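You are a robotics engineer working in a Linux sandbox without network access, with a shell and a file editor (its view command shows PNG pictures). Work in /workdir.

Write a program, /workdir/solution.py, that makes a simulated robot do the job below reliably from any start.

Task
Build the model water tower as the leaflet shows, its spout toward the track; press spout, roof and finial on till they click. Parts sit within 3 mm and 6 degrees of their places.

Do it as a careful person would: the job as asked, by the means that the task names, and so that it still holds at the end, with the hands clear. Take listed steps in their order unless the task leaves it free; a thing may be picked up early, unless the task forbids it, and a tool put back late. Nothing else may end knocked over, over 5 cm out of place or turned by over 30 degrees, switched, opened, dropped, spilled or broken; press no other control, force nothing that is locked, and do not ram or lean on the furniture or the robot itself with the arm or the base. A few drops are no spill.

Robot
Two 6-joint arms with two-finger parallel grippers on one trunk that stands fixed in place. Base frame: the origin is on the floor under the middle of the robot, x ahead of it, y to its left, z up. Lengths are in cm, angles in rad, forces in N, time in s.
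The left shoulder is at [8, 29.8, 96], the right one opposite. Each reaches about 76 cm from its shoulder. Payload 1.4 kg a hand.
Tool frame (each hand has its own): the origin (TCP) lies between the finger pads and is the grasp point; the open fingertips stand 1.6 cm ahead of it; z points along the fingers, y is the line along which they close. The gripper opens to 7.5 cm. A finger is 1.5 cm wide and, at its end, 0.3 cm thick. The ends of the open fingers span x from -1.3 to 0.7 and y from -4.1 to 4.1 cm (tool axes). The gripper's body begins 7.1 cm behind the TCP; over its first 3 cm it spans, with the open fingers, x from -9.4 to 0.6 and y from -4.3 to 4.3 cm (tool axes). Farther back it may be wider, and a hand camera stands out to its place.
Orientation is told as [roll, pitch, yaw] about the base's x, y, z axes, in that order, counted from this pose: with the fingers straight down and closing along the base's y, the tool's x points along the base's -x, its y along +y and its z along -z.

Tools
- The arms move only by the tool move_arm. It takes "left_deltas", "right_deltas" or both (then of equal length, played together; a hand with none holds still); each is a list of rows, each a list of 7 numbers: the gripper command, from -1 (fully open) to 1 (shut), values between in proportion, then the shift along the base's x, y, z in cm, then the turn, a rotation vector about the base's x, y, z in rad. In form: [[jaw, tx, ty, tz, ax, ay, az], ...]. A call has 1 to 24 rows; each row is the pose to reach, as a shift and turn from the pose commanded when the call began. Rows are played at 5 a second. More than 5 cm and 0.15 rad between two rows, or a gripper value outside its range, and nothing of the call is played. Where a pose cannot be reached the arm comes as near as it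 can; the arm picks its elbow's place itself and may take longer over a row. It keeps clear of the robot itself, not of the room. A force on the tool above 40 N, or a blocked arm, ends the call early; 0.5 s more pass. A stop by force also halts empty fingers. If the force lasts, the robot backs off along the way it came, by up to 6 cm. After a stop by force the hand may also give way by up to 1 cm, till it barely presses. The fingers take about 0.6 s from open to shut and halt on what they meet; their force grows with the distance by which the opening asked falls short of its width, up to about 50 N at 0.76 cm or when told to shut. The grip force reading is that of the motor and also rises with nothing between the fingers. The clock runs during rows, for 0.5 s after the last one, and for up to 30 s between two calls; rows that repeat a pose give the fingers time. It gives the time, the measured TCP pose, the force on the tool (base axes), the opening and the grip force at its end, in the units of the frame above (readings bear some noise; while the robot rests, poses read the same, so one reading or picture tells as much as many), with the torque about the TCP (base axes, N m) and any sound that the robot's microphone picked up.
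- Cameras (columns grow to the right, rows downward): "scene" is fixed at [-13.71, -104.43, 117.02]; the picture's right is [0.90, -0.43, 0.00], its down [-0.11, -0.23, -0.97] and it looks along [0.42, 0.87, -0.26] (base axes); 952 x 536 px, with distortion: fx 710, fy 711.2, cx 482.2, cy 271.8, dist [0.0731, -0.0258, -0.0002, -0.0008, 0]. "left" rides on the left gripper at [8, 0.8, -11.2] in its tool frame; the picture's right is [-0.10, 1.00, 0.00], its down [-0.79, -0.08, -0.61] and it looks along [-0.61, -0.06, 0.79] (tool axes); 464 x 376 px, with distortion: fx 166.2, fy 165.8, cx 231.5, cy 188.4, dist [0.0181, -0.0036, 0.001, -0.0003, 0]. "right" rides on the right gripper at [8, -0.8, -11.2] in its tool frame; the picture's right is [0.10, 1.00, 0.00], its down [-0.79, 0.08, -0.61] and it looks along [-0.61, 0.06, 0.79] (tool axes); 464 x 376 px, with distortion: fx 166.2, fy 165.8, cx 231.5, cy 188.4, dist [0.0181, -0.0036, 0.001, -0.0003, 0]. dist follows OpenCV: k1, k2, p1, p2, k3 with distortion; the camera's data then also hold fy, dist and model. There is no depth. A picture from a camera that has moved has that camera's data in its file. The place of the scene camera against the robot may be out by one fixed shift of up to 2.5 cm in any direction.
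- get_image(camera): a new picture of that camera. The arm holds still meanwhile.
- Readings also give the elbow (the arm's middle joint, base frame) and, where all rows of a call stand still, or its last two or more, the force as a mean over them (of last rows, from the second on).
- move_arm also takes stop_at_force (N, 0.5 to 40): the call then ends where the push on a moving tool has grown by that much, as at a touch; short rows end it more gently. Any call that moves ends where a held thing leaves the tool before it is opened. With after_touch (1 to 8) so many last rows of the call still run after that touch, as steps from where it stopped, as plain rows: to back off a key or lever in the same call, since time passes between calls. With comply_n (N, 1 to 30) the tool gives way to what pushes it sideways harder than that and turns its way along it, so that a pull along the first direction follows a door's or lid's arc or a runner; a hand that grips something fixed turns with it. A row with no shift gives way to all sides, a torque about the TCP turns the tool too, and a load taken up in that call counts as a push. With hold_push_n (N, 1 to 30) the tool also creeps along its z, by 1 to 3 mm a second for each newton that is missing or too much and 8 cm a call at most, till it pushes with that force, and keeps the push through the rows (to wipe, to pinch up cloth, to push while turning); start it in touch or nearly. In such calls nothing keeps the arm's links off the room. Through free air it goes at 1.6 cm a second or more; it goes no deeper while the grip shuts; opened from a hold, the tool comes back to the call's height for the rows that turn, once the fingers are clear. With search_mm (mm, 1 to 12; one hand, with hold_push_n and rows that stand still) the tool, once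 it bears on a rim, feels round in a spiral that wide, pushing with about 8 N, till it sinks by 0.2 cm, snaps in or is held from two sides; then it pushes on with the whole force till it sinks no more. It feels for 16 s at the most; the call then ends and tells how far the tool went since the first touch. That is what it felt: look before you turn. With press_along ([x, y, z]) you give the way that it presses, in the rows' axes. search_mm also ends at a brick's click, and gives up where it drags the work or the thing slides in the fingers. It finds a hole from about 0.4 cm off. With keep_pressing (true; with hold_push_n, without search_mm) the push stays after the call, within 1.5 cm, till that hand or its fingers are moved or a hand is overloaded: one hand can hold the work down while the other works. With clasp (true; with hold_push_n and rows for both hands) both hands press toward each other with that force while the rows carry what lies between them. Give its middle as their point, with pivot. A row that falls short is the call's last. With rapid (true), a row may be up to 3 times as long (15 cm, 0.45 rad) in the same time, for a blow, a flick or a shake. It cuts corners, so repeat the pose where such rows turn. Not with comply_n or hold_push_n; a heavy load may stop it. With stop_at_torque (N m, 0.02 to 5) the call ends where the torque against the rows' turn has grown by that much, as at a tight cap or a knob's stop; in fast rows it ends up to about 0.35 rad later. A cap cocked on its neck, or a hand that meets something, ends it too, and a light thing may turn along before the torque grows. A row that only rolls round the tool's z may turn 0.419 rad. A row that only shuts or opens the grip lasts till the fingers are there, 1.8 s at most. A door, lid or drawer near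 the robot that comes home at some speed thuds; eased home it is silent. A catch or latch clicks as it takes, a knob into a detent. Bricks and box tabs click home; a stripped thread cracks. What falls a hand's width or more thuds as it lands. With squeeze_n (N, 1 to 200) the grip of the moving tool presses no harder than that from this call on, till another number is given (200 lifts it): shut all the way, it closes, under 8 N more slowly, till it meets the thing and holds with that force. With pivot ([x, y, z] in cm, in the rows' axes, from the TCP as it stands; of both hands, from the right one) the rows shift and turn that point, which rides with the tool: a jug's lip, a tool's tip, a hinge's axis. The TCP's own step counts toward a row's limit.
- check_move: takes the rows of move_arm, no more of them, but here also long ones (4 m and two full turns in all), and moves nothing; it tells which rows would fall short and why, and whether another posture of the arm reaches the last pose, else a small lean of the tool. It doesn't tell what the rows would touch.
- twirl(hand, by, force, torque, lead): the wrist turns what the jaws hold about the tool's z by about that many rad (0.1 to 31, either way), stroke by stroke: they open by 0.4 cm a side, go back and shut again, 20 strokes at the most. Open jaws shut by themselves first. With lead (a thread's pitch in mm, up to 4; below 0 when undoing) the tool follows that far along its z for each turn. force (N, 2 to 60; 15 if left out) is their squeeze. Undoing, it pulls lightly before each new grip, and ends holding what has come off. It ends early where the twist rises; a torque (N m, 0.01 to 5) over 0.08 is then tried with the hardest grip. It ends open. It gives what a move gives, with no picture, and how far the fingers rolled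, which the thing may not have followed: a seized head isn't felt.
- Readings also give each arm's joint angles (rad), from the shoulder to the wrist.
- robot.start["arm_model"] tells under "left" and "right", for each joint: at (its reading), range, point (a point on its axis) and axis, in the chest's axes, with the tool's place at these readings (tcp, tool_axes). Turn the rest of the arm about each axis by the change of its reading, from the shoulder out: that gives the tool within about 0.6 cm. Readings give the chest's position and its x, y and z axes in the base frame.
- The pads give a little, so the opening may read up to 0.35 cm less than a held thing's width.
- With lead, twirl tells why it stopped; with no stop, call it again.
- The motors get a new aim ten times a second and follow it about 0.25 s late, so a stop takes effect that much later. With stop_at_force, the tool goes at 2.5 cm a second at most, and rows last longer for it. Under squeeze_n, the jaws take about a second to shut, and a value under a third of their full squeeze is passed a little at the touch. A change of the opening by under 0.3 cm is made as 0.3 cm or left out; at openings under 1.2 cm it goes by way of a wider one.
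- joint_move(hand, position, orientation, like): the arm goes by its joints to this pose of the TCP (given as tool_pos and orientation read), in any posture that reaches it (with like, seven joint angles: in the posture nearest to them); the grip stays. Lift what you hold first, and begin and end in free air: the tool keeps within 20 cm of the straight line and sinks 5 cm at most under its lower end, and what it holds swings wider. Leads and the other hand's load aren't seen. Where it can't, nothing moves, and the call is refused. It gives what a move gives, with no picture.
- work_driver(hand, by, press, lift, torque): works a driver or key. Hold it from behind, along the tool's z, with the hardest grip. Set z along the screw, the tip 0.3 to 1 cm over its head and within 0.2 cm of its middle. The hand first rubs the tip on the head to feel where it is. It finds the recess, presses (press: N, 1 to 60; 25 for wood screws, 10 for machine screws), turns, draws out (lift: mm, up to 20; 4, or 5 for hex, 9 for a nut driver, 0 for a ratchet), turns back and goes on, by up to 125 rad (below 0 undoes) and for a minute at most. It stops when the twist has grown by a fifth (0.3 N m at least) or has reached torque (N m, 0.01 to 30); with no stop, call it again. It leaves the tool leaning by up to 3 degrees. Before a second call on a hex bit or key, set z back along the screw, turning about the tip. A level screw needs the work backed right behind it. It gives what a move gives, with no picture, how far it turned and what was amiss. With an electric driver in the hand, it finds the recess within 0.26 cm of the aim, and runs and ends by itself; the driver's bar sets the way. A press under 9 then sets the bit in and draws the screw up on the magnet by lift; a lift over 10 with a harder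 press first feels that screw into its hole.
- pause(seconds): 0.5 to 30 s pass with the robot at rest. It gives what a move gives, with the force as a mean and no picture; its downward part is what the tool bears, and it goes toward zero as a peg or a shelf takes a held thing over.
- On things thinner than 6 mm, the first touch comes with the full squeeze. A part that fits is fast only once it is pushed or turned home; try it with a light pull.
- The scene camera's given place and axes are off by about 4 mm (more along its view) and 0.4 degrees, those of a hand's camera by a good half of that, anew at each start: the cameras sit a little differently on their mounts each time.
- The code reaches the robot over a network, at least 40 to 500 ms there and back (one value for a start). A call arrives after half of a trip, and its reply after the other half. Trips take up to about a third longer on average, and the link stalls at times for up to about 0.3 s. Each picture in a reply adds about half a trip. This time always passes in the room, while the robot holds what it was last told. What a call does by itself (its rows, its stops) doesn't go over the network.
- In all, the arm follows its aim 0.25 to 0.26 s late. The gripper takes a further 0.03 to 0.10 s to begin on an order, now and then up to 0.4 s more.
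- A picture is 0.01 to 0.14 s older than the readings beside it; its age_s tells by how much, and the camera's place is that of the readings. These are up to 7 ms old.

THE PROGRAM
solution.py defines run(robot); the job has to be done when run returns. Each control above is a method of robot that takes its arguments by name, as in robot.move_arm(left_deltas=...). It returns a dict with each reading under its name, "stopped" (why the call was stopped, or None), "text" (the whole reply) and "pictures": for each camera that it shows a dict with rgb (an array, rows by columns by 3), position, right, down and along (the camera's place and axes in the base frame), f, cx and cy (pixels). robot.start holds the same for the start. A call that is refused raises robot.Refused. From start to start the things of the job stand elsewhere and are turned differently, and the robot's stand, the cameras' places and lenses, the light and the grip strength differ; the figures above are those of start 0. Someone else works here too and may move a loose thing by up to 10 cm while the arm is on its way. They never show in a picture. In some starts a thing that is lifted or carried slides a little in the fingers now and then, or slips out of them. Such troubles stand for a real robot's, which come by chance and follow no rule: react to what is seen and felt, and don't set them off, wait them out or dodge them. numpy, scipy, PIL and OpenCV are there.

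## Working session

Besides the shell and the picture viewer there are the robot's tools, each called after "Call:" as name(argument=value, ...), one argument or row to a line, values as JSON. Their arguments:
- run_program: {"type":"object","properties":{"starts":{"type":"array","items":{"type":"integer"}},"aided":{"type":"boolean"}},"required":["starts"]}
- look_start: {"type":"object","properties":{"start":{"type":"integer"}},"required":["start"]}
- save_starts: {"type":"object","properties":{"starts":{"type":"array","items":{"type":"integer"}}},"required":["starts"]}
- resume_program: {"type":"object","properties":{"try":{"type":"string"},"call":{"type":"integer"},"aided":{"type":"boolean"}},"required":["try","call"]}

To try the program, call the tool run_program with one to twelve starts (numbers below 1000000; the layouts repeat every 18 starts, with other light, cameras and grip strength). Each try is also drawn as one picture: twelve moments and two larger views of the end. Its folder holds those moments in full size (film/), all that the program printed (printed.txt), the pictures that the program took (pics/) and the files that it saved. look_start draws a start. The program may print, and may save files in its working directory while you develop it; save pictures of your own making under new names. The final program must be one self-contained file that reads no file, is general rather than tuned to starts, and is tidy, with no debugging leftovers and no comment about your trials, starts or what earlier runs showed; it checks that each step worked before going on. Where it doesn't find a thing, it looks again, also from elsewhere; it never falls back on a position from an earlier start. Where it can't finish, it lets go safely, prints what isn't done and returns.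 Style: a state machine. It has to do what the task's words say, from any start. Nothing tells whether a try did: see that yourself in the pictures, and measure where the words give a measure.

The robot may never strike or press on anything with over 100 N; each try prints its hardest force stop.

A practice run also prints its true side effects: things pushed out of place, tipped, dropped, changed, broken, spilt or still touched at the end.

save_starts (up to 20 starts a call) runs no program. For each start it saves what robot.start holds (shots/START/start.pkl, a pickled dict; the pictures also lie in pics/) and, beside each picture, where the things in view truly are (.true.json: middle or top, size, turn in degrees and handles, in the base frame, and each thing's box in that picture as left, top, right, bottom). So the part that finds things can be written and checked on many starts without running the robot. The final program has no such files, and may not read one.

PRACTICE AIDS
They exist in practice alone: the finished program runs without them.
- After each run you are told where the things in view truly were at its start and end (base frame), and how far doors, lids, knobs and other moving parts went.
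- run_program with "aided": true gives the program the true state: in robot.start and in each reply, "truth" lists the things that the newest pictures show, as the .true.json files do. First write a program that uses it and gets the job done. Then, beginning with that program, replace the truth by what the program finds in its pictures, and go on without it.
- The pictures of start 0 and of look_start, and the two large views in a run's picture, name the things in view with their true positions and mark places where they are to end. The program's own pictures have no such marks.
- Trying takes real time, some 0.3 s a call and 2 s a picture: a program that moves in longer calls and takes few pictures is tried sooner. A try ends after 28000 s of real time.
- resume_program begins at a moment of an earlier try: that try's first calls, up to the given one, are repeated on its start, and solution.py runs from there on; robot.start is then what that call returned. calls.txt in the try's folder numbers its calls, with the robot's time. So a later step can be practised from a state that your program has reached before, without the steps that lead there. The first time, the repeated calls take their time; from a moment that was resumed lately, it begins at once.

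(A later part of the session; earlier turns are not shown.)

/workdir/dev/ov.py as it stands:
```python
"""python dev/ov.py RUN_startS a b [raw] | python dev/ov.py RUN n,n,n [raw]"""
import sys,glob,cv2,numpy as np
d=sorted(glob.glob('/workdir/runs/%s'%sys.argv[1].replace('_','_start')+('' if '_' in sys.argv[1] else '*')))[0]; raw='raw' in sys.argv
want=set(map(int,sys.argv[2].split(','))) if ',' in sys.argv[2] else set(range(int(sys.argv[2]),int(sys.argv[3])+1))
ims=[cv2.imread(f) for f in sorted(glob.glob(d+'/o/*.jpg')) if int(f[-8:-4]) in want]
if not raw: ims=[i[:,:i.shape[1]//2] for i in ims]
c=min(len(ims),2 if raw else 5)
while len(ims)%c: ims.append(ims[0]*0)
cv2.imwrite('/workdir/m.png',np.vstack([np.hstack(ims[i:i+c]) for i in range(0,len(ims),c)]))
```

```bash
cd /workdir && cat src/e_world.py
```

```text
from d_parts import *
from contextlib import contextmanager, suppress


class Trouble(Exception):
    """A step did not go as planned; the state machine decides what comes next."""


class Outdated(Trouble):
    """Things lie a little otherwise than the plan assumed."""


class Missing(Trouble):
    """A body is not where it was."""

    def __init__(self, body):
        super().__init__("the %s is not where it was" % body.name)


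# ----------------------------------------------------------------------------
# An arm: its readings, its commands, and where it truly is
# ----------------------------------------------------------------------------
OFFSETS, BASE, PLAY, MOUNT = (slice(i, i + 6) for i in range(0, 24, 6))
JOINT_PLAY = np.array([0.0022, 0.0015, 0.0015, 0.002, 0.003, 0.003])


class Arm:
    """The readings come from the motors. error holds the estimate of what lies between them and the truth:
    joint offsets, a nudge of the arm's foot, the joints' play since the last move, and a nudge of the camera."""

    def __init__(self, robot, name, first):
        start = robot.start
        self.robot, self.name, self.slot = robot, name, np.arange(first, first + 24)
        self.side = 1 if name == "left" else -1
        chest = pose(np.array(start["chest axes"]).T, start["chest position"])
        self.kin = Kinematics(start["arm_model"][name], chest)
        self.foot = pose(None, self.kin.points[0])
        self.error = np.zeros(24)
        self.load, self.load_width, self.opening = None, 0.0, OPEN
        self.sent = pose(from_rpy(start[name + "_orientation"]), start[name + "_tool_pos"])
        self.lens = View(start["pictures"][name])
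        self.mount = inv(self.sent) @ self.lens.T
        self.take(start)
        self.rested = self.q

    @property
    def lags(self):
        miss = gap(self.read, self.sent)
        return norm(miss[:3]) > 1.5 or norm(miss[3:]) > 0.06

    @property
    def blocked(self):
        """Whether the tool is held off its command in a way that its own weight does not explain."""
        miss = gap(self.sent, self.read)
        print("      miss", miss) if norm(miss[:3]) > 0.35 or norm(miss[3:]) > 0.02 else 0  #DBG
        return miss[2] > 0.5 or norm(miss[:2]) > 0.7 or norm(miss[3:]) > 0.05

    def take(self, reply):
        reading = {key[len(self.name) + 1:]: value for key, value in reply.items() if key.startswith(self.name)}
        self.width, self.force = reading["grip_width"], np.array(reading["force"])
        self.q = np.array(reading["joint angles"])[REAL_JOINTS]
        self.reads(pose(from_rpy(reading["orientation"]), reading["tool_pos"]))

    def reads(self, T):
        q = self.kin.inverse(T)
        self.read, self.q = T, self.q if np.isnan(q).any() else q
        self.refresh()

    def refresh(self):
        self.base = nudged(self.foot, self.error[BASE]) @ inv(self.foot)
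        self.tool = self.chain(self.q + self.error[PLAY])[2]
        self.camera = self.tool @ nudged(self.mount, self.error[MOUNT])

    def chain(self, q):
        """The true places of the joints' points and axes and of the tool when the joints read q."""
        points, axes, T = self.kin.chain(q + self.error[OFFSETS])
        return apply(self.base, points), axes @ self.base[:3, :3].T, self.base @ T

    def joints(self, T, slack=0.0):
        """What the joints must read for the tool to be truly at T; None where that leaves less slack."""
        q = self.kin.inverse(inv(self.base) @ T) - self.error[OFFSETS]
        return q if self.kin.slack(q) >= slack else None

    def slack(self, T):
        return self.kin.slack(self.kin.inverse(inv(self.base) @ T) - self.error[OFFSETS])

    def rates(self, point):
        """How the errors nudge a frame at point that rides on the tool."""
        points, axes, _ = self.chain(self.q)
        joints = np.vstack([np.cross(axes, point - points).T, axes.T])
        return np.hstack([joints, carry(point - self.foot[:3, 3]), joints, np.zeros((6, 6))])

    def play(self, poses, **options):
        """Sends poses (as the motors should read them) as rows; gives the last reply."""
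        jaw = float(np.clip(1 - 2 * self.opening / OPEN, -1, 1))
        for i in range(0, len(poses), 24):
            rows = [[jaw] + gap(self.sent, T).tolist() for T in poses[i:i + 24]]
            reply = self.robot.move_arm(**{self.name + "_deltas": rows}, **options)
            self.take(reply)
            self.sent = poses[i:i + 24][-1]
            if reply["stopped"]:
                self.sent = self.read
                break
        return reply

    def photograph(self):
        picture = self.robot.get_image(camera=self.name)["pictures"][self.name]
        view = View(picture)
        self.reads(view.T @ inv(self.mount))
        view.arm, view.T = self, self.camera
        return view


# ----------------------------------------------------------------------------
# The world: one Kalman filter over both arms' errors and all bodies' poses
# ----------------------------------------------------------------------------
SLID = spread([0.3, 0.3, 0.01], [0.001, 0.001, 0.04])
BUMPED = spread([0.5, 0.5, 0.2], [0.08, 0.08, 0.12])
SLIPPED = spread([0.25, 0.03, 0.25], [0.012, 0.08, 0.012])
ROCKED = spread([0.2, 0.2, 0.12], 0.04)
IN_SLOT = spread(0.1, 0.02)


class Body:
    """One thing. T is its pose in the room, or in the tool's frame while an arm holds it; None until it is found.
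    base is the body that it is plugged into, and with which it moves. decoys are places where it was sought in vain,
    visited the poses from which it was taken, failed the holds on it that went wrong."""

    def __init__(self, part, first):
        self.part, self.shape, self.name = part, part.shape, part.name
        self.slot = np.arange(first, first + 6)
        self.T = self.holder = self.base = None
        self.decoys, self.visited, self.failed = [], [], []

    @property
    def pose(self):
        return self.holder.tool @ self.T if self.holder else self.T

    @property
    def centre(self):
        return apply(self.pose, self.shape.centre)

    @property
    def leeway(self):
        """How it may have moved, if it is not seen where it was. What stands in a slot can only rock in it."""
        if self.base and not self.holder and self.part in (BENT, LADDER):
            rocking = carry(self.centre - self.T[:3, 3]) @ np.r_[0, 0, 0, self.T[:3, 0]]
            return 0.04 ** 2 * np.outer(rocking, rocking) + spread(0.02, 0.004)
        return SLIPPED if self.holder else ROCKED if self.base else BUMPED if self.part.pinches else SLID


class World:
    gains = []  #DBG
    def __init__(self, robot):
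        self.rng = np.random.default_rng(0)
        self.arms = [Arm(robot, "left", 0), Arm(robot, "right", 24)]
        kit = [FOOTING, TRESTLE_RACK, TANK_RACK, LEAFLET, CASING, BENT, BENT, PLATFORM, SPOUT, TANK, ROOF, FINIAL,
               LADDER]
        self.bodies = [Body(part, 48 + 6 * i) for i, part in enumerate(kit)]
        self.footing, self.trestle_rack, self.tank_rack, self.leaflet = self.bodies[:4]
        self.landmarks, self.parts = self.bodies[:3], self.bodies[4:]
        self.bents, self.platform = self.bodies[5:7], self.bodies[7]
        self.cov = np.zeros((48 + 6 * len(kit),) * 2)
        for arm in self.arms:
            sigma = np.r_[0.015, 0.015, 0.02, 0.05, 0.04, 0.04, [1.2] * 3, [0.003] * 3, JOINT_PLAY,
                          [0.22] * 3, [0.003] * 3]
            self.cov[arm.slot, arm.slot] = sigma ** 2
            self.correct(self.tool_rates(arm, arm.tool[:3, 3]), np.diag([2.5] * 3 + [0] * 3), np.zeros(6))

    def other(self, arm):
        return self.arms[arm is self.arms[0]]

    def known(self, but=()):
        return [body for body in self.bodies if body.T is not None and body not in but]

    # -- the filter
    def tool_rates(self, arm, point):
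        H = np.zeros((6, len(self.cov)))
        H[:, arm.slot] = arm.rates(point)
        return H

    def camera_rates(self, arm, point):
        H = self.tool_rates(arm, point)
        H[:, arm.slot[MOUNT]] = carry(point - arm.camera[:3, 3]) @ turned(arm.tool[:3, :3])
        return H

    def body_rates(self, body, point):
        H = self.tool_rates(body.holder, point) if body.holder else np.zeros((6, len(self.cov)))
        parent = body.holder.tool[:3, :3] if body.holder else np.eye(3)
        H[:, body.slot] = carry(point - body.pose[:3, 3]) @ turned(parent)
        return H

    def correct(self, H, info, pull):
        """Takes in evidence whose cost is 0.5 z' info z - pull' z, where z is H times the state's correction."""
        PH = self.cov @ H.T
        gain = PH @ np.linalg.inv(np.eye(6) + info @ H @ PH)
        change = gain @ pull
        self.cov -= gain @ info @ PH.T
        self.cov = (self.cov + self.cov.T) / 2
        for arm in self.arms:
            arm.error += change[arm.slot]
            arm.refresh()
        for body in self.known():
            body.T = nudged(body.T, change[body.slot])

    def snapshot(self):
        return self.cov.copy(), [arm.error.copy() for arm in self.arms], [(body.T, body.base) for body in self.bodies]

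    def restore(self, snapshot):
        self.cov = snapshot[0].copy()
        for arm, error in zip(self.arms, snapshot[1]):
            arm.error = error.copy()
            arm.refresh()
        for body, state in zip(self.bodies, snapshot[2]):
            body.T, body.base = state

    def rewrite(self, slot, H, noise):
        """The errors in slot become H times the state, plus noise."""
        rows = H @ self.cov
        corner = rows @ H.T + noise
        self.cov[slot, :], self.cov[:, slot] = rows, rows.T
        self.cov[np.ix_(slot, slot)] = corner

    def reseat(self, arm):
        """The joints sit anew in their play."""
        arm.error[PLAY] = 0
        arm.refresh()
        self.rewrite(arm.slot[PLAY], np.zeros((6, len(self.cov))), np.diag(JOINT_PLAY) ** 2)

    def moved(self, arm):
        """With a move the joints' offsets drift, the more the farther it goes, and what is held may creep."""
        self.reseat(arm)
        self.cov[arm.slot[OFFSETS], arm.slot[OFFSETS]] += 0.0003 ** 2 + JOINT_PLAY ** 2 * norm(arm.q - arm.rested)
        arm.rested = arm.q
        if arm.load:
            self.loosen(arm.load, SLIPPED / 200)

    def stack(self, body):
        """The body with all that is plugged into it."""
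        return [body] + [rider for other in self.known() if other.base is body and not other.holder
                         for rider in self.stack(other)]

    def loosen(self, body, cov):
        """The body's stack may have moved by a nudge with this spread (about its middle, in its parent's axes)."""
        about = apply(body.T, body.shape.centre)
        G = np.zeros((len(self.cov), 6))
        for rider in self.stack(body):
            G[rider.slot] = carry(rider.T[:3, 3] - about)
            if rider.part.round:
                G[rider.slot[3:]] -= np.outer(rider.T[:3, 2], rider.T[:3, 2]) @ G[rider.slot[3:]]
        self.cov += G @ cov @ G.T

    def sway(self, by):
        """The bents may have rocked in their slots, which shifts the platform with all on it by so much."""
        across, along = self.footing.T[:3, :2].T
        G = np.zeros(len(self.cov))
        for bent in self.bents if self.platform.base and not self.platform.holder else []:
            G[bent.slot[3:]] = -across / BENT_HEIGHT
            for rider in self.stack(self.platform):
                G[rider.slot[:3]] = along
        self.cov += by ** 2 * np.outer(G, G)

    @property
    def lean(self):
        """How far the platform has been shifted that way."""
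        return apply(inv(self.footing.T), self.platform.pose[:3, 3])[1] if self.platform.base else 0.0

    def put(self, body, T, cov, holder=None):
        """Starts the body's estimate afresh."""
        if body.holder:
            body.holder.load = None
        body.T, body.holder, body.base = T, holder, None
        if holder:
            holder.load, holder.load_width = body, holder.width
        self.rewrite(body.slot, np.zeros((6, len(self.cov))), 0)
        self.loosen(body, cov)

    def let_go(self, body):
        self.rewrite(body.slot, self.body_rates(body, body.pose[:3, 3]), 0)
        body.T, body.holder.load, body.holder = body.pose, None, None

    def tie(self, body, base, T, cov):
        """Takes in that the body lies at the pose T within the spread cov, as seen from base (None: the room)."""
        point = body.pose[:3, 3]
        H = self.body_rates(body, point) - (self.body_rates(base, point) if base else 0)
        info = np.linalg.inv(cov)
        self.correct(H, info, info @ gap(body.pose, T))

    def reframe(self, body, change):
        """Moves the body's frame by a change that leaves its shape where it is."""
        H = np.zeros((6, len(self.cov)))
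        H[:, body.slot] = carry((body.T @ change - body.T)[:3, 3])
        self.rewrite(body.slot, H, 0)
        body.T = body.T @ change

    # -- pictures
    def hands(self, viewer):
        """The grippers as things that hide others: shape, pose, and how much to allow around them."""
        return [(hand_shape(round(arm.width, 1), arm is not viewer), arm.tool, 0.12 if arm is viewer else 0.3)
                for arm in self.arms]

    def postures(self):
        return {arm: (arm.q, arm.width) for arm in self.arms}

    def photograph(self, arm):
        view = arm.photograph()
        view.postures, view.fits = self.postures(), {}
        return view

    @contextmanager
    def supposing(self, postures):
        """For a while, reckons with the arms at these joint readings and openings."""
        def assume(wanted):
            for arm, (q, width) in wanted.items():
                if norm(q - arm.q) > 0.002:
                    arm.q, arm.width = q, width
                    self.reseat(arm)

        present = self.postures()
        assume(postures)
        try:
            yield
        finally:
            assume(present)

    @contextmanager
    def recalling(self, view):
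        """For a while, reckons with the arms as they stood when the view was taken."""
        with self.supposing(view.postures):
            view.T = view.arm.camera
            yield

    def scene(self, but=()):
        return [(body.shape, body.pose) for body in self.known(but)]

    def outline(self, view, body):
        return Edges(view, body.shape, body.pose, self.scene([body]), self.hands(view.arm))

    def absorb(self, view, H, fit, prior):
        """Takes in a fit, less sharp than it claims: beside the edges' bias,
        the filter is only nearly linear while the joints' offsets are still in doubt."""
        doubt = self.cov.diagonal()[view.arm.slot[OFFSETS]].sum()
        soften = np.linalg.inv(np.eye(6) + fit.info @ fit.edges.bias(fit.T, fit.T[:3, 3], 2 * doubt))
        self.correct(H, soften @ fit.info, soften @ (fit.pull + fit.info @ gap(prior, fit.T)))

    def measure_fingers(self, view):
        arm = view.arm
        H = self.tool_rates(arm, arm.tool[:3, 3]) - self.camera_rates(arm, arm.tool[:3, 3])
        view.T = arm.camera
        fit = Fit(view, hand_shape(arm.width), arm.tool, H @ self.cov @ H.T, [], [], self.rng)
        if fit.match > 0.7:
            self.absorb(view, H, fit, arm.tool)

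    def sighting(self, view, body, point):
        """How the errors nudge the body about point as the view's camera sees it, and that nudge's covariance."""
        H = self.body_rates(body, point) - self.camera_rates(view.arm, point)
        pixel = norm(body.centre - view.T[:3, 3]) / view.focal[0]
        return H, H @ self.cov @ H.T + spread(0.25 * pixel, 0.25 * pixel / body.shape.radius)

    def measure(self, view, body, hint=None):
        """Fits the body to the view, and takes the fit in if it is good."""
        with self.recalling(view):
            T = body.pose
            H, cov = self.sighting(view, body, T[:3, 3])
            fit = Fit(view, body.shape, T, cov, self.scene([body]), self.hands(view.arm), self.rng, hint)
            if fit.good or (body.holder and fit.glimpsed):
                self.absorb(view, H, fit, T)
        return fit

    def follow(self, views, body):
        """Measures the body in the views. Where they agree poorly with it, searches all of them at once
        for a better pose within its leeway, and then farther out."""
        before = self.snapshot()
        fits = [self.measure(view, body) for view in views]
        for farther, content in ((1, 0.7), (3, 0.45)):
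            count = sum(fit.count for fit in fits)
            if count < 8 or all(fit.count < 8 or (fit.match > content and fit.surprise < 8 * farther) for fit in fits):
                break
            kept, outlines = self.snapshot(), []
            self.restore(before)
            self.loosen(body, body.leeway * farther ** 2)
            for view in views:
                with self.recalling(view):
                    outlines.append(self.outline(view, body))
                    cov = self.sighting(view, body, body.pose[:3, 3])[1]
            hint = search_pose(outlines, body.pose, cov, self.rng), spread(0.04, 0.04 / body.shape.radius)
            moved = [self.measure(view, body, hint) for view in views]
            gain = sum(fit.worth for fit in moved) - sum(fit.worth for fit in fits)
            self.gains.append((body.name, farther, round(gain, 1), round(count), round(overall(fits), 2), round(overall(moved), 2), round(norm(hint[0][:3, 3] - before[2][self.bodies.index(body)][0][:3, 3]), 2) if not body.holder else 0))  #DBG
            if overall(moved) > 0.5 and gain > (1.5 + 0.04 * count) * (farther + 0.5 * bool(body.holder)):
                fits = moved
                self.gains[-1] += ("TAKEN",)  #DBG
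            else:
                self.restore(kept)
        for view, fit in zip(views, fits):
            view.fits[body] = fit

    def look(self, arms, focus=()):
        """Views by these arms' cameras, in which the nearest landmarks and the bodies in focus are followed."""
        views = [self.photograph(arm) for arm in arms]
        landmarks = sorted(self.landmarks, key=lambda body: norm(body.centre - arms[-1].tool[:3, 3]))
        self.gains = []  #DBG
        for body in dict.fromkeys(landmarks[:2] + list(focus)):
            self.follow(views, body)
        return views

    def absent(self, views, body):
        """Whether the body's edges should be in plain sight in the views, and are not there."""
        fits = [view.fits[body] for view in views]
        return sum(fit.count for fit in fits) > 10 and not seen(views, body) and overall(fits) < 0.32


def seen(views, body):
    return any(view.fits[body].good for view in views)
```

```bash
cd /workdir && python dev/ov.py 040_115 424,425,430,432,434,438,444,449
```

```text
(no output)
```

View /workdir/m.png

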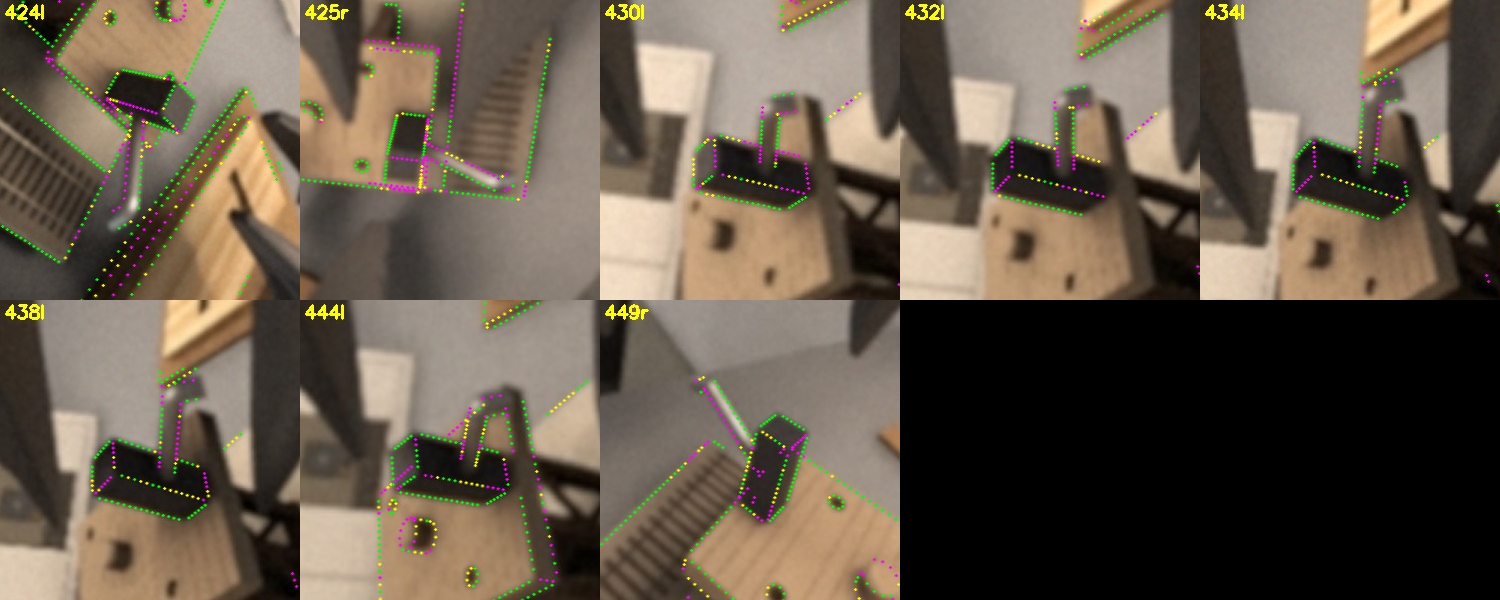

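```bash
cd /workdir && for d in runs/03[4-9]_* runs/040_*; do echo "$d"; awk '/REGRIP spout/{p=1} /INSPECT tank/{p=0} p' $d/log.txt | grep -E "plan|pinch|askew|snap|TRUE MOVE|grasp error" | sed -e 's/array(//g; s/np.float64(//g; s/  */ /g' | cut -c1-110 | tr '\n' '|' | cut -c1-700; echo; awk '/REGRIP spout/{p=1} /pinch|askew/{p=0} p' $d/log.txt | grep -o "spout err.*" | tail -1; done
```

```text
runs/034_start12
 plan [('left', [51.7, -5.1, 82.5]), [ 0.88, 0.12, -0.47]), 4.091163340567283), 5.791163340567283))]| grasp error [ 0.033 0.093 -0.103 0.005 -0.005 0.004]| grasp error [ 0.186 -0.09 -0.102 0.019 0.004 -0.006]| grasp error [ 0.006 -0.004 -0.061 0.007 -0.001 -0. ]| pinch 12 3.94 [ 1.4 -1.9 -1.1]| #399 TEXT heard: snap| pinch 25 3.81 [ 2. -2.4 -1.1]|

spout err [ 0.28 -0.05 -0.19] y1 t0
runs/034_start23
 plan [('left', [52. , 12.9, 82.5]), [ 0.14, -0.91, -0.39]), 4.091163340567283), 5.791163340567283))]| grasp error [-0.128 -0.1 -0.131 -0.001 0.003 0.011]| grasp error [ 0.091 -0.048 0.229 0.001 -0.001 -0.002]| grasp error [-0.001 0.106 0.013 -0.002 0.005 -0.001]| #334 TEXT heard: snap| #334 TRUE MOVE platform [53.2 8.9 81. ] [53.2 8.6 81.4] -173.0 2| pinch 12 3.91 [ 1.2 0.2 -0.7]| #335 TRUE MOVE platform [53.2 8.6 81.4] [53.2 8.9 81. ] -173.0 0|

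spout err [-0.01 -0.23 -0.12] y2 t6
runs/034_start59
 plan [('left', [52. , 12.9, 82.4]), [ 0.11, -0.91, -0.4 ]), 4.091163340567283), 5.791163340567283))]| grasp error [ 0.163 -0.245 0.138 -0.001 0.002 -0.005]| grasp error [ 0.026 -0.174 -0.1 0.013 0.041 -0.015]| grasp error [-0.038 -0.026 -0.169 -0.002 0.009 -0.007]| pinch 12 3.94 [ 1.6 0.8 -0.1]| #401 TEXT heard: snap| pinch 25 3.84 [ 0. 0.4 -0.9]|

spout err [ 0.22 -0.22 -0.2 ] y-1 t5
runs/035_start108
 plan [('left', [53.8, 12.8, 82.5]), [ 0.88, 0.09, -0.47]), 4.091163340567283), 5.791163340567283))]| grasp error [-0.111 0.034 -0.048 0.005 -0.005 -0.004]| grasp error [-0.035 -0.017 0.087 0. -0.003 0.004]| pinch 12 3.97 [-0.7 -0.1 0.4]| #337 TEXT heard: snap| pinch 25 3.84 [-0.3 -0.2 -0.1]|

spout err [ 0.41 -0.21 -0.3 ] y-7 t0
runs/035_start109
 plan [('right', [49.2, 4.6, 82.2]), [ 0.08, 0.99, -0.07]), 4.091163340567283), 5.791163340567283))]| grasp error [-0.051 0.161 0.035 0.004 0.008 0.004]| grasp error [ 0.024 -0.009 0.034 0.005 0. 0.002]| pinch 12 3.98 [ 0.9 -0.3 0.5]| #332 TEXT heard: snap| pinch 25 3.84 [-0.3 -0.4 -0.8]|

spout err [-0.04 -0.03 -0.09] y5 t5
runs/035_start116
 plan [('right', [42. , 0.7, 82.5]), [ 0.83, 0.38, -0.4 ]), 4.091163340567283), 5.791163340567283))]| grasp error [ 0.009 -0.075 0. 0. -0.001 -0.006]| pinch 12 3.96 [-0.6 0.3 1.1]| #381 TEXT heard: snap| pinch 25 3.85 [-0.6 0.1 0.1]|

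spout err [-0.09 -0.14 -0.03] y-3 t5
runs/035_start118
 plan [('right', [49.7, -2.5, 82.5]), [ 0.56, 0.71, -0.43]), 4.091163340567283), 5.791163340567283))]| grasp error [-0.118 0.07 0.083 -0.002 0.007 0.002]| grasp error [ 0.043 -0.008 0.244 0.002 -0.003 0. ]| grasp error [ 0.028 -0.019 -0.05 0.002 -0. 0. ]| pinch 12 3.98 [ 0.3 0.9 -0.3]| #361 TEXT heard: snap| pinch 25 3.86 [-1.1 -0.8 0.4]|

spout err [ 0.24  0.16 -0.1 ] y1 t3
runs/035_start121
 plan [('right', [36.9, 7.8, 82.5]), [ 0.9 , -0.04, -0.44]), 4.091163340567283), 5.791163340567283))]| grasp error [ 0.121 0.002 0.034 -0.005 -0.01 -0.003]| grasp error [ 0.012 -0.022 0.083 0.003 -0.011 -0.007]| pinch 12 3.94 [ 0.3 -0.1 0.1]| #405 TEXT heard: snap| pinch 25 3.83 [-0.1 -0.2 -0.4]|

spout err [ 0.36  0.16 -0.24] y1 t0
runs/036_start108

runs/037_start108

runs/038_start108

runs/039_start110
 plan [('left', [37.9, -7.7, 82.5]), [ 0.87, -0.24, -0.44]), 4.091163340567283), 5.791163340567283))]| grasp error [-0.081 0.098 -0.016 0.001 -0.003 -0.003]| grasp error [-0.003 -0.043 0.136 -0.001 -0.006 0.001]| grasp error [ 0.006 -0.103 0.005 -0.015 -0.03 0.008]| askew 0.064| grasp error [ 0.005 0.002 0.061 0.003 0.002 -0.002]| askew 0.019| pinch 12 3.96 [0.1 0.8 1.6]| pinch 25 3.89 [-0.2 0.5 1.4]| pinch 45 3.86 [0.4 0.5 1.1]| plan [('right', [38. , -7.6, 82.5]), [ 0.87, -0.23, -0.43]), 4.091163340567283), 5.791163340567283))]| grasp error [-0.087 0.056 0.016 0.002 -0.001 -0.009]| askew -0.025| pinch 12 3.96 [ 0. 0.5 -0.4]| #384 TEXT heard: snap| pinch 25 3.84 [-0.7 0.7 -0.8]|

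spout err [ 0.06 -0.01 -0.15] y-1 t0
runs/039_start111
 plan [('left', [45.9, -6.1, 82.2]), [-0.03, -1. , -0.06]), 4.091163340567283), 5.791163340567283))]| grasp error [-0.363 -0.215 0.063 0.003 0.002 -0.013]| grasp error [-0.029 0.014 0.162 -0.001 -0.006 -0.004]| grasp error [-0.035 0.077 0.036 0.002 -0.002 0.001]| askew 0.005| pinch 12 3.96 [ 0.4 0.5 -0.8]| #382 TEXT heard: snap| pinch 25 3.86 [-0.6 0.7 -0.5]|

spout err [-0.06 -0.03 -0.03] y1 t0
runs/039_start112
 plan [('left', [31.2, -7.2, 82.4]), [ 0.08, -0.91, -0.4 ]), 4.091163340567283), 5.791163340567283))]| grasp error [ 0.028 -0.044 0.074 -0.004 0.002 0.002]| askew -0.042| pinch 12 3.95 [ 0. 0.4 -0.3]| #363 TEXT heard: snap| pinch 25 3.84 [-0.2 -0.2 0.1]|

spout err [ 0.2  -0.26 -0.17] y-4 t6
runs/039_start115

runs/039_start123
 plan [('right', [58.8, -4.8, 82.5]), [ 0.24, 0.87, -0.44]), 4.091163340567283), 5.791163340567283))]| grasp error [ 0.011 -0.022 0.143 0.004 0.005 0. ]| grasp error [-0.008 -0.038 -0.03 0.006 0.007 0. ]| askew -0.016| pinch 12 3.91 [-0.8 -0.7 -0.4]| #398 TEXT heard: snap| pinch 25 3.82 [-0.4 0.6 -0.6]|

spout err [ 0.11  0.29 -0.26] y-2 t0
runs/039_start124
 plan [('right', [30.7, 7.2, 82.5]), [ 0.07, 0.91, -0.41]), 4.091163340567283), 5.791163340567283))]| grasp error [-0.041 0.025 0.195 -0.003 0.001 0.002]| grasp error [ 0.059 -0.056 0.076 0.005 -0.006 0.001]| askew -0.032| #389 TEXT heard: snap| pinch 12 3.95 [ 0. 0. -0.6]|

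spout err [-0.01  0.24 -0.08] y-1 t6
runs/040_start113
 plan [('left', [52.8, 12.7, 82.5]), [ 0.17, -0.9 , -0.41]), 4.091163340567283), 5.791163340567283))]| grasp error [ 0.17 0.121 0.358 -0.005 -0.013 0.011]| askew 0.148| #345 TEXT heard: snap| grasp error [ 0.034 0.033 -0.052 -0.005 0.003 0. ]| askew 0.113|

spout err [ 0.11 -0.52 -0.23] y7 t5
runs/040_start114
 plan [('right', [46.5, 5.7, 82.5]), [ 0.11, 0.91, -0.4 ]), 4.091163340567283), 5.791163340567283))]| grasp error [-0.015 0.013 0.2 0.006 -0.005 -0.001]| askew -0.039| #361 TEXT heard: snap| pinch 12 3.92 [ 1.1 0.5 -0.9]|

spout err [-0.04  0.13 -0.09] y-2 t6
runs/040_start115
 plan [('left', [32.1, -0.5, 82.4]), [ 0.77, 0.32, -0.56]), 3.983288613892364), 5.683288613892364))]| grasp error [-0.064 0.063 -0.115 0.001 -0.002 -0.007]| askew -0.032| pinch 12 3.76 [-0.2 1.2 -0.2]| pinch 25 3.6 [ 0.5 -0.7 0.4]| #441 TRUE MOVE platform [35.6 1. 81.3] [35.4 0.6 82.9] -69.0 25| pinch 45 3.08 [ 0.2 -0.4 0. ]| #442 TRUE MOVE platform [35.4 0.6 82.9] [35.7 0.8 81.6] -68.0 0| #442 TRUE MOVE spout [30.8 -1.2 82.7] [31.3 -0.9 83.3] -71.0 6| plan [('right', [32.5, -0.5, 82.8]), [ 0.83, -0.1 , -0.56]), 3.808191061840049), 5.508191061840049))]| grasp error [ 0.071 -0.003 0.018 -0.001 0.003 0.006]| askew -0.076| #457 TRUE MOVE platform [35.7 0.8 81.6] [35.7 0.8 82.1] -67.0 6| #458 TR

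spout err [ 0.23  0.13 -0.19] y2 t6
```

```bash
cd /workdir && cat src/g_grasp.py; sed -n 1,110p src/d_parts.py
```

```text
from f_move import *
from scipy import ndimage

# ----------------------------------------------------------------------------
# Which hand takes a part how, and where it must be set down on the way to change the grip
# ----------------------------------------------------------------------------
STAND_OFF = 3.5
LIFT = 2.5 * Z
HAND_CORNERS = hand_shape(3.0, True).vertices


@lru_cache(maxsize=None)
def grips_of(part):
    """All ways to hold a part: the tool's pose in the part's frame, the width there, and a cost."""
    found = []
    for point, axis, width, cost in part.pinches:
        mirrored = len(part.twins) > 1 and not point[0] and not axis[2]
        for closing in [axis] if mirrored else [axis, -axis]:
            for lean in np.radians([0] if part.round and axis[2] else np.arange(-180, 180, 6)):
                fingers = rot(closing * lean) @ (X if axis[2] else -Z)
                for depth, extra in ((0.6, 0.0), (1.2, 0.6), (1.45, 4.0 if part.round else 1.8)):
                    T = pose(tool_axes(closing, fingers), point - depth * fingers)
                    if hand_shape(width + 0.3).distance(T, part.fine_skin).min() > 0.04:
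                        found.append((T, width, cost + extra))
    return found


def twisted_grips(part):
    """For a part that is hemmed in: grips that are askew about the fingers, and turn it as they shut."""
    return [(T @ at(yaw=twist), width, cost + 8 * abs(twist))
            for T, width, cost in grips_of(part) for twist in (-0.36, -0.24, -0.12, 0.12, 0.24, 0.36)]


def press_grips(part):
    """The grips that are steep enough to bear down on a fitted part. The spout stands on the platform's overhang,
    which would tip: it is pinched home instead, with one finger on its top and the other under the deck's edge."""
    if part is not SPOUT:
        return [(T, width, cost + 6 * (1 + T[2, 2])) for T, width, cost in grips_of(part) if T[2, 2] < -0.65]
    found, top, edge = [], np.array([0, 0.57, 3.0]), np.array([0, -0.7, -0.93])
    for tilt, swing, sense in itertools.product((0.32, 0.45, 0.58, 0.71), np.radians(np.arange(-84, 85, 6)), (1, -1)):
        axis, ahead = rot(-tilt * X) @ Z, rot(-tilt * X) @ Y
        R = tool_axes(sense * axis, rot(swing * axis) @ ahead)
        span = (top - edge) @ R
        across = 0.05 - max(span[0], 0)
        on_finger = [across, -span[1] / 2, min(0.8, 1.6 + 1.2 * across)]
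        cost = 12 * (tilt - 0.32) ** 2 + 0.5 * swing ** 2
        found.append((pose(R, edge + 0.1 * Z - R @ on_finger), abs(span[1]), cost))
    return found


class Ground:
    """The height of the table, with the things of a scene on it, between two corners."""

    def __init__(self, scene, low, high):
        self.low, grid = np.array(low), np.mgrid[low[0]:high[0]:0.5, low[1]:high[1]:0.5].transpose(1, 2, 0)
        self.points = np.dstack([grid, np.full(grid.shape[:2], TABLE_Z)])
        eye = self.points.mean((0, 1)) + 5000 * Z
        rays = unit(self.points.reshape(-1, 3) - eye)
        for shape, T in scene:
            top = eye[2] + rays[:, 2] * shape.cast(T, eye, rays)[0]
            self.points[..., 2] = np.maximum(self.points[..., 2], top.reshape(grid.shape[:2]))

    def lift(self, part, poses):
        """How far the part must be raised from each pose to lie on the ground."""
        points = part.skin[::len(part.skin) // 60 + 1] @ poses[:, :3, :3].transpose(0, 2, 1) + poses[:, None, :3, 3]
        under = lookup(self.points[..., 2].T, (points[..., :2] - self.low) / 0.5, cv2.INTER_NEAREST)
        return np.percentile(under - points[..., 2], 97, axis=1)


class Spot:
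    """A pose T at which a part is taken or left; entry is the shift by which it comes and goes.

    cost[arm, grip, twin] starts as a hopeful guess and is made exact, where needed, by verify.
    reserve is how far (rad) a hold must keep from the joints' limits; it asks for more room around the hand, too.
    """

    def __init__(self, plan, T, reserve, entry=LIFT, toll=0.0):
        self.plan, self.T, self.entry, self.toll = plan, T, entry, toll
        self.tools = tools = T @ plan.twins[None] @ plan.grips[:, None]
        backed, raised = tools.copy(), tools.copy()
        backed[..., :3, 3] -= STAND_OFF * tools[..., :3, 2]
        raised[..., :3, 3] += entry
        lean = np.arccos(np.clip(-tools[..., 2, 2], -1, 1))
        above = lean < 1.7
        above[above] = (tools[above][:, 2, :3] @ HAND_CORNERS.T).min(-1) + tools[above][:, 2, 3] > TABLE_Z + 0.1
        self.cost, self.reserves = np.full((2,) + lean.shape, np.inf), np.full(len(lean), reserve)
        if plan.body.holder:
            self.reserves[0] = 0
        for cost, arm in zip(self.cost, plan.arms):
            slack = arm.slack(np.stack([tools[above], backed[above], raised[above]])).min(0)
            strain = 0.6 * lean[above] ** 2 + np.interp(slack, [0, 0.13, 0.3], [2.8, 0.85, 0])
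            cost[above] = np.where(slack > self.reserves[above.nonzero()[0]], strain, np.inf)
            for hold in plan.body.failed:
                if hold.arm is arm and norm(hold.tool[:3, 3] - T[:3, 3]) < 15:
                    cost += 4 * np.exp(-((tools - hold.tool) ** 2 * [8, 8, 8, 0.1]).sum((-1, -2)))
        self.openings = {}

    def verify(self, index):
        """Checks the hand against the part and what stands around, and picks how far it opens there."""
        plan, T = self.plan, self.tools[index[1:]]
        arm, room, width = plan.arms[index[0]], plan.rooms[index[0]], plan.widths[index[1]]
        cost, least, self.openings[index] = np.inf, 0.04 + self.reserves[index[1]] / 2, None
        for margin in (0.85, 0.5, 0.3):
            opening = min(width + 2 * margin, OPEN)
            clear = plan.play(index[1], opening) + 0.1
            for P, w in ((T, opening), (backed(T, STAND_OFF / 2), opening), (backed(T, STAND_OFF), opening),
                         (shifted(T, self.entry), width if self.entry.any() else opening)):
                if clear > least:
                    clear = min(clear, room.clearance(arm.joints(P, -1), w))
            extra = 2.5 * max(0.7 - clear, 0) + (0.85 - margin) ** 2 + 2 * (clear < 0.2)
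            if clear > least and extra < cost:
                cost, self.openings[index] = extra, opening
            if clear < -1 or clear > margin - 0.2:
                break
        self.cost[index] += cost


class Hold:
    """One hand's grip on a part at a spot. The part lies there at spot.T @ twin, the tool at that @ grip."""

    def __init__(self, spot, index):
        plan = spot.plan
        self.spot, self.arm, self.twin = spot, plan.arms[index[0]], plan.twins[index[2]]
        self.grip, self.width = plan.grips[index[1]], plan.widths[index[1]]
        self.tool, self.opening = spot.tools[index[1:]], spot.openings[index]


class Plan:
    """The search for the holds (take, leave, take, leave, ...) that bring a body from where it lies or is held
    to another pose. It shuns holds like those that failed, and places like those where the body has lain."""

    def __init__(self, world, body, grips, lift=LIFT):
        self.world, self.body, self.arms, self.plays = world, body, world.arms, {}
        self.rooms = [Room(world, arm, [body], partner=False) for arm in world.arms]
        present = [(inv(body.T), body.holder.width, 0.0)] if body.holder else []
        self.grips, self.widths, self.costs = (np.array(column) for column in zip(*present + grips))
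        self.twins = np.array(body.part.twins)
        self.source = Spot(self, body.pose, 0.025, lift)
        if body.holder:
            index = (world.arms.index(body.holder), 0, 0)
            self.source.cost[:] = np.inf
            self.source.cost[index], self.source.openings[index] = 0.0, None

    def play(self, grip, opening):
        """How far the opened fingers keep from the body itself on their way to that grip."""
        if (grip, opening) not in self.plays:
            hand, skin = hand_shape(round(opening, 2)), self.body.part.fine_skin
            self.plays[grip, opening] = min(hand.distance(backed(self.grips[grip], back), skin).min()
                                            for back in (0, 1, 2))
        return self.plays[grip, opening]

    def to_seat(self, seat, entry):
        target = Spot(self, seat, 0.05, entry)
        holds, cost = self.route([], 1, target)
        if cost > 6:
            stations = self.stations()
            for legs in (2, 3, 4):
                if cost > 5 * legs - 4:
                    holds, cost = min((holds, cost), self.route(stations, legs, target), key=lambda way: way[1])
        self.cost = cost  #DBG
        return holds

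    def to_station(self):
        """The holds that bring the body to any free place; at worst it is left there turned as it is."""
        start, turn = self.source.cost.min(-1), pose(self.source.T[:3, :3])
        spots = sorted(self.stations(), key=lambda spot: spot.toll + (start + spot.cost.min(-1)).min())[:40]
        points = apply(turn, self.body.shape.vertices)
        under = np.append(points.mean(0)[:2], points[:, 2].min())
        spots += [Spot(self, shifted(turn, place - under + up * Z), 0.05) for up in (0, 1) for place in self.places()]
        return next(filter(None, (self.route([], 1, spot)[0] for spot in spots)), None)

    def in_place(self):
        return self.route([], 1, self.source)[0]

    def places(self):
        """Level places on the table or a rack with the most room around them, far apart.
        The table is known to reach as far as what stands on it."""
        stands = self.world.known(self.world.parts)
        feet = np.vstack([apply(body.T, body.shape.vertices) for body in stands])
        feet = feet[feet[:, 2] < TABLE_Z + 1, :2]
        points = Ground(self.world.scene([self.body]), feet.min(0), feet.max(0)).points
        grid, height = points[..., :2], points[..., 2]
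        offsets = np.hypot(*np.mgrid[-24:25, -24:25]) / 2
        under = offsets < self.body.shape.radius + 0.6
        level = ndimage.maximum_filter(height, footprint=under) - ndimage.minimum_filter(height, footprint=under) < 0.25
        crowd = ndimage.grey_dilation(height, structure=-0.3 * offsets) - height
        cost = np.where(level & (height < TABLE_Z + 2.3), crowd + 0.06 * np.abs(grid[..., 0] - 38), np.inf)
        edges = ConvexHull(feet).equations
        outside = (grid @ edges[:, :2].T + edges[:, 2]).max(-1) > -0.5 * self.body.shape.radius
        cost[outside | (grid[..., 0] < 25) | (grid[..., 0] > 56)] = np.inf
        cost += 0.025 * np.abs(grid[..., 1]) + 1.0 * (height > TABLE_Z + 1.2)
        found = []
        while len(found) < 4 and cost.min() < np.inf:
            best = np.unravel_index(cost.argmin(), cost.shape)
            found.append(np.append(grid[best], height[best]))
            cost[np.linalg.norm(grid - grid[best], axis=-1) < 11] = np.inf
        return found

    def stations(self):
        part, spots = self.body.part, []
        for place in self.places():
            for rest, margin in part.rests:
                upright = abs(rest[2, 2]) > 0.99
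                toll = 3 + 0.25 / margin + (part.round and not upright) * part.shape.radius
                for yaw in np.arange(0, 2 * np.pi / (len(part.twins) if upright else 1) - 0.01, np.pi / 6):
                    T = at(*place, yaw) @ rest
                    visits = sum(part.alike(T, before, 4) for before in self.body.visited)
                    spots.append(Spot(self, T, 0.09, toll=toll + 4 * visits))
        return spots

    def route(self, stations, legs, target):
        """The cheapest holds for so many carries, and their cost."""
        spots = [self.source] + stations + [target]
        best = np.array([spot.cost.min(-1).ravel() for spot in spots])
        tolls, grip_cost = np.array([spot.toll for spot in stations]), np.tile(self.costs, 2)
        regrip_cost = grip_cost.copy()
        if self.body.holder:
            regrip_cost[::len(self.grips)] = np.inf
        for _ in range(2500 if stations or legs == 1 else 0):
            held, trail = best[0] + grip_cost, []
            for _ in range(legs - 1):
                arriving = held + best[1:-1]
                leaving = (arriving.min(1) + tolls)[:, None] + best[1:-1] + regrip_cost
                held = leaving.min(0)
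                trail.append((arriving.argmin(1), leaving.argmin(0)))
            node = int((held + best[-1]).argmin())
            total = held[node] + best[-1, node]
            if total == np.inf:
                break
            steps = [(len(spots) - 1, node)]
            for came_by, came_from in trail[::-1]:
                station = came_from[node]
                steps += [(station + 1, node), (station + 1, came_by[station])]
                node = came_by[station]
            holds = []
            for i, node in [(0, node)] + steps[::-1]:
                index = divmod(int(node), len(self.grips))
                index += (int(spots[i].cost[index].argmin()),)
                if index not in spots[i].openings:
                    spots[i].verify(index)
                    best[i, node] = spots[i].cost[index[:2]].min()
                    break
                holds.append(Hold(spots[i], index))
            else:
                return holds, total
        return None, np.inf
from c_view import *
from functools import lru_cache

# ----------------------------------------------------------------------------
# The kit. A part's frame has its origin under its middle and z up as it is built in;
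# the footing's lies on its top under the tower, with the track toward -y.
# ----------------------------------------------------------------------------
CONCRETE, SHADOW, BALLAST = (207, 196, 178), (70, 65, 57), (125, 114, 100)
BOARD, PINE, BROWN = (170, 134, 96), (222, 188, 139), (116, 90, 73)
CREAM, DECK, RED, DARK_RED = (250, 236, 195), (164, 141, 114), (178, 84, 68), (51, 21, 17)
SLATE, WHITE, BLACK, STEEL = (119, 119, 122), (250, 243, 228), (80, 76, 74), (195, 188, 178)
BENT_HEIGHT = 6.93


def at(x=0.0, y=0.0, z=0.0, yaw=0.0):
    return pose(rot(Z * yaw), [x, y, z])


def footing_shape():
    s = Shape(0.3).box(15.0, (-9.8, 6.2), (-1.97, 0), CONCRETE)
    s.pocket(0, -7.62, 0, 14.9, 4.24, BALLAST, 0).line(np.array([-7.4, -5.5, 0]), np.array([7.4, -5.5, 0]))
    for y, wide, long in ((-2.1, 5.26, 0.86), (2.1, 5.26, 0.86), (0, 2.06, 2.06), (3.7, 2.06, 0.86)):
        s.pocket(0, y, 0, wide, long, SHADOW)
    return s.done()


def trestle_rack_shape():
    s = Shape(0.6).box(19.0, 22.0, (0, 0.6), BOARD)
    return s.box((-8.5, -0.5), 18.0, (0.6, 1.6), PINE).box((3, 8), (3, 7), (0.6, 1.6), PINE).done()


def tank_rack_shape():
    s = Shape(0.6).box(19.0, 22.0, (0, 0.6), BOARD)
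    for y in (-8.5, -3.0):
        s.box((-7.8, -3.2), (y - 0.3, y + 0.3), (0.6, 1.6), PINE)
    return s.lathe([(0.25, 0.6), (0.25, 1.5)], STEEL, at(1.9, -3.9), 0).done()


def leaflet_shape():
    sheet = [[x, y, z] for x in (-21, 21) for y, z in ((0, 0.15), (0.25, 0), (17.0, 26.5), (17.25, 26.35))]
    return Shape(1.0).solid(np.array(sheet), WHITE).done()


def casing_shape():
    return Shape(0.25).box(2.0, 2.0, (0, 6.9), CREAM).done()


def bent_shape():
    s = Shape(0.25).box(5.2, 0.8, (0, 1.25), BROWN).box(5.2, 0.8, (6.33, 6.93), BROWN)
    s.box(0.54, 0.8, (1.25, 6.33), BROWN)
    for side in (-1, 1):
        s.box((2.1 * side - 0.27, 2.1 * side + 0.27), 0.8, (1.25, 6.33), BROWN)
        s.lathe([(0.19, 6.93), (0.19, 7.55)], BROWN, at(2.0 * side))
        s.rod([2.1 * side, 0, 1.25], [-2.1 * side, 0, 6.4], 0.1, BROWN, 0)
    return s.done()


def platform_shape():
    s = Shape(0.25).box(5.8, (-4.6, 3.1), (0, 0.78), DECK).lathe([(0.5, 0.78), (0.5, 1.5)], DECK)
    s.box(0.44, (-4.12, -3.68), (0.78, 1.65), BLACK)
    for x, y in ((-2, -2.1), (-2, 2.1), (2, -2.1), (2, 2.1)):
        s.bore(x, y, 0.78, 0.25, SHADOW)
    return s.done()


def spout_shape():
    s = Shape(0.2).box(1.15, 1.15, (0, 3.0), BLACK)
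    s.rod([0, -0.5, 1.31], [0, -3.09, 2.95], 0.21, STEEL)
    return s.rod([0, -3.09, 2.95], [0, -3.5, 2.5], 0.21, STEEL).done()


def tank_shape():
    return Shape(0.25).lathe([(2.8, 0), (2.8, 4.96)], RED).bore(0, 0, 4.96, 2.49, DARK_RED).done()


def roof_shape():
    s = Shape(0.25).lathe([(2.4, 0), (2.4, 0.7)], SLATE).lathe([(2.95, 0.7), (2.95, 1.48), (0.35, 3.04)], SLATE)
    return s.lathe([(0.3, 3.04), (0.3, 3.5)], SLATE).done()


def finial_shape():
    s = Shape(0.15).lathe([(0.65, 0), (0.65, 1.22)], WHITE)
    return s.lathe([(0.23, 1.22), (0.44, 1.8), (0.05, 2.36)], WHITE, rims=False).done()


def ladder_shape():
    s = Shape(0.3, 0.8).box(2.0, 0.8, (0, 1.0), WHITE)
    for side in (-1, 1):
        s.box((0.72 * side - 0.125, 0.72 * side + 0.125), 0.3, (1.0, 12.8), WHITE)
    return s.done()


def resting_poses(shape, twins):
    """The poses in which a shape can lie on level ground with its middle over the origin,
    each with the tilt that it takes to tip it over; the steadiest first."""
    hull, middle = ConvexHull(shape.vertices), shape.skin(shape.radius / 10).mean(0)
    found = []
    for plane in hull.equations:
        down = plane[:3]
        if all(max(twin[:3, :3] @ down @ -T[2, :3] for twin in twins) < 0.985 for T, _ in found):
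            R = turn_onto(down, -Z)
            points = (shape.vertices - middle) @ R.T
            height = -points[:, 2].min()
            foot = ConvexHull(points[points[:, 2] < 0.02 - height, :2])
            margin = math.atan2(-foot.equations[:, 2].max(), height)
            if margin > 0.04:
                found.append((pose(R, height * Z - R @ middle), margin))
    return sorted(found, key=lambda rest: -rest[1])
```

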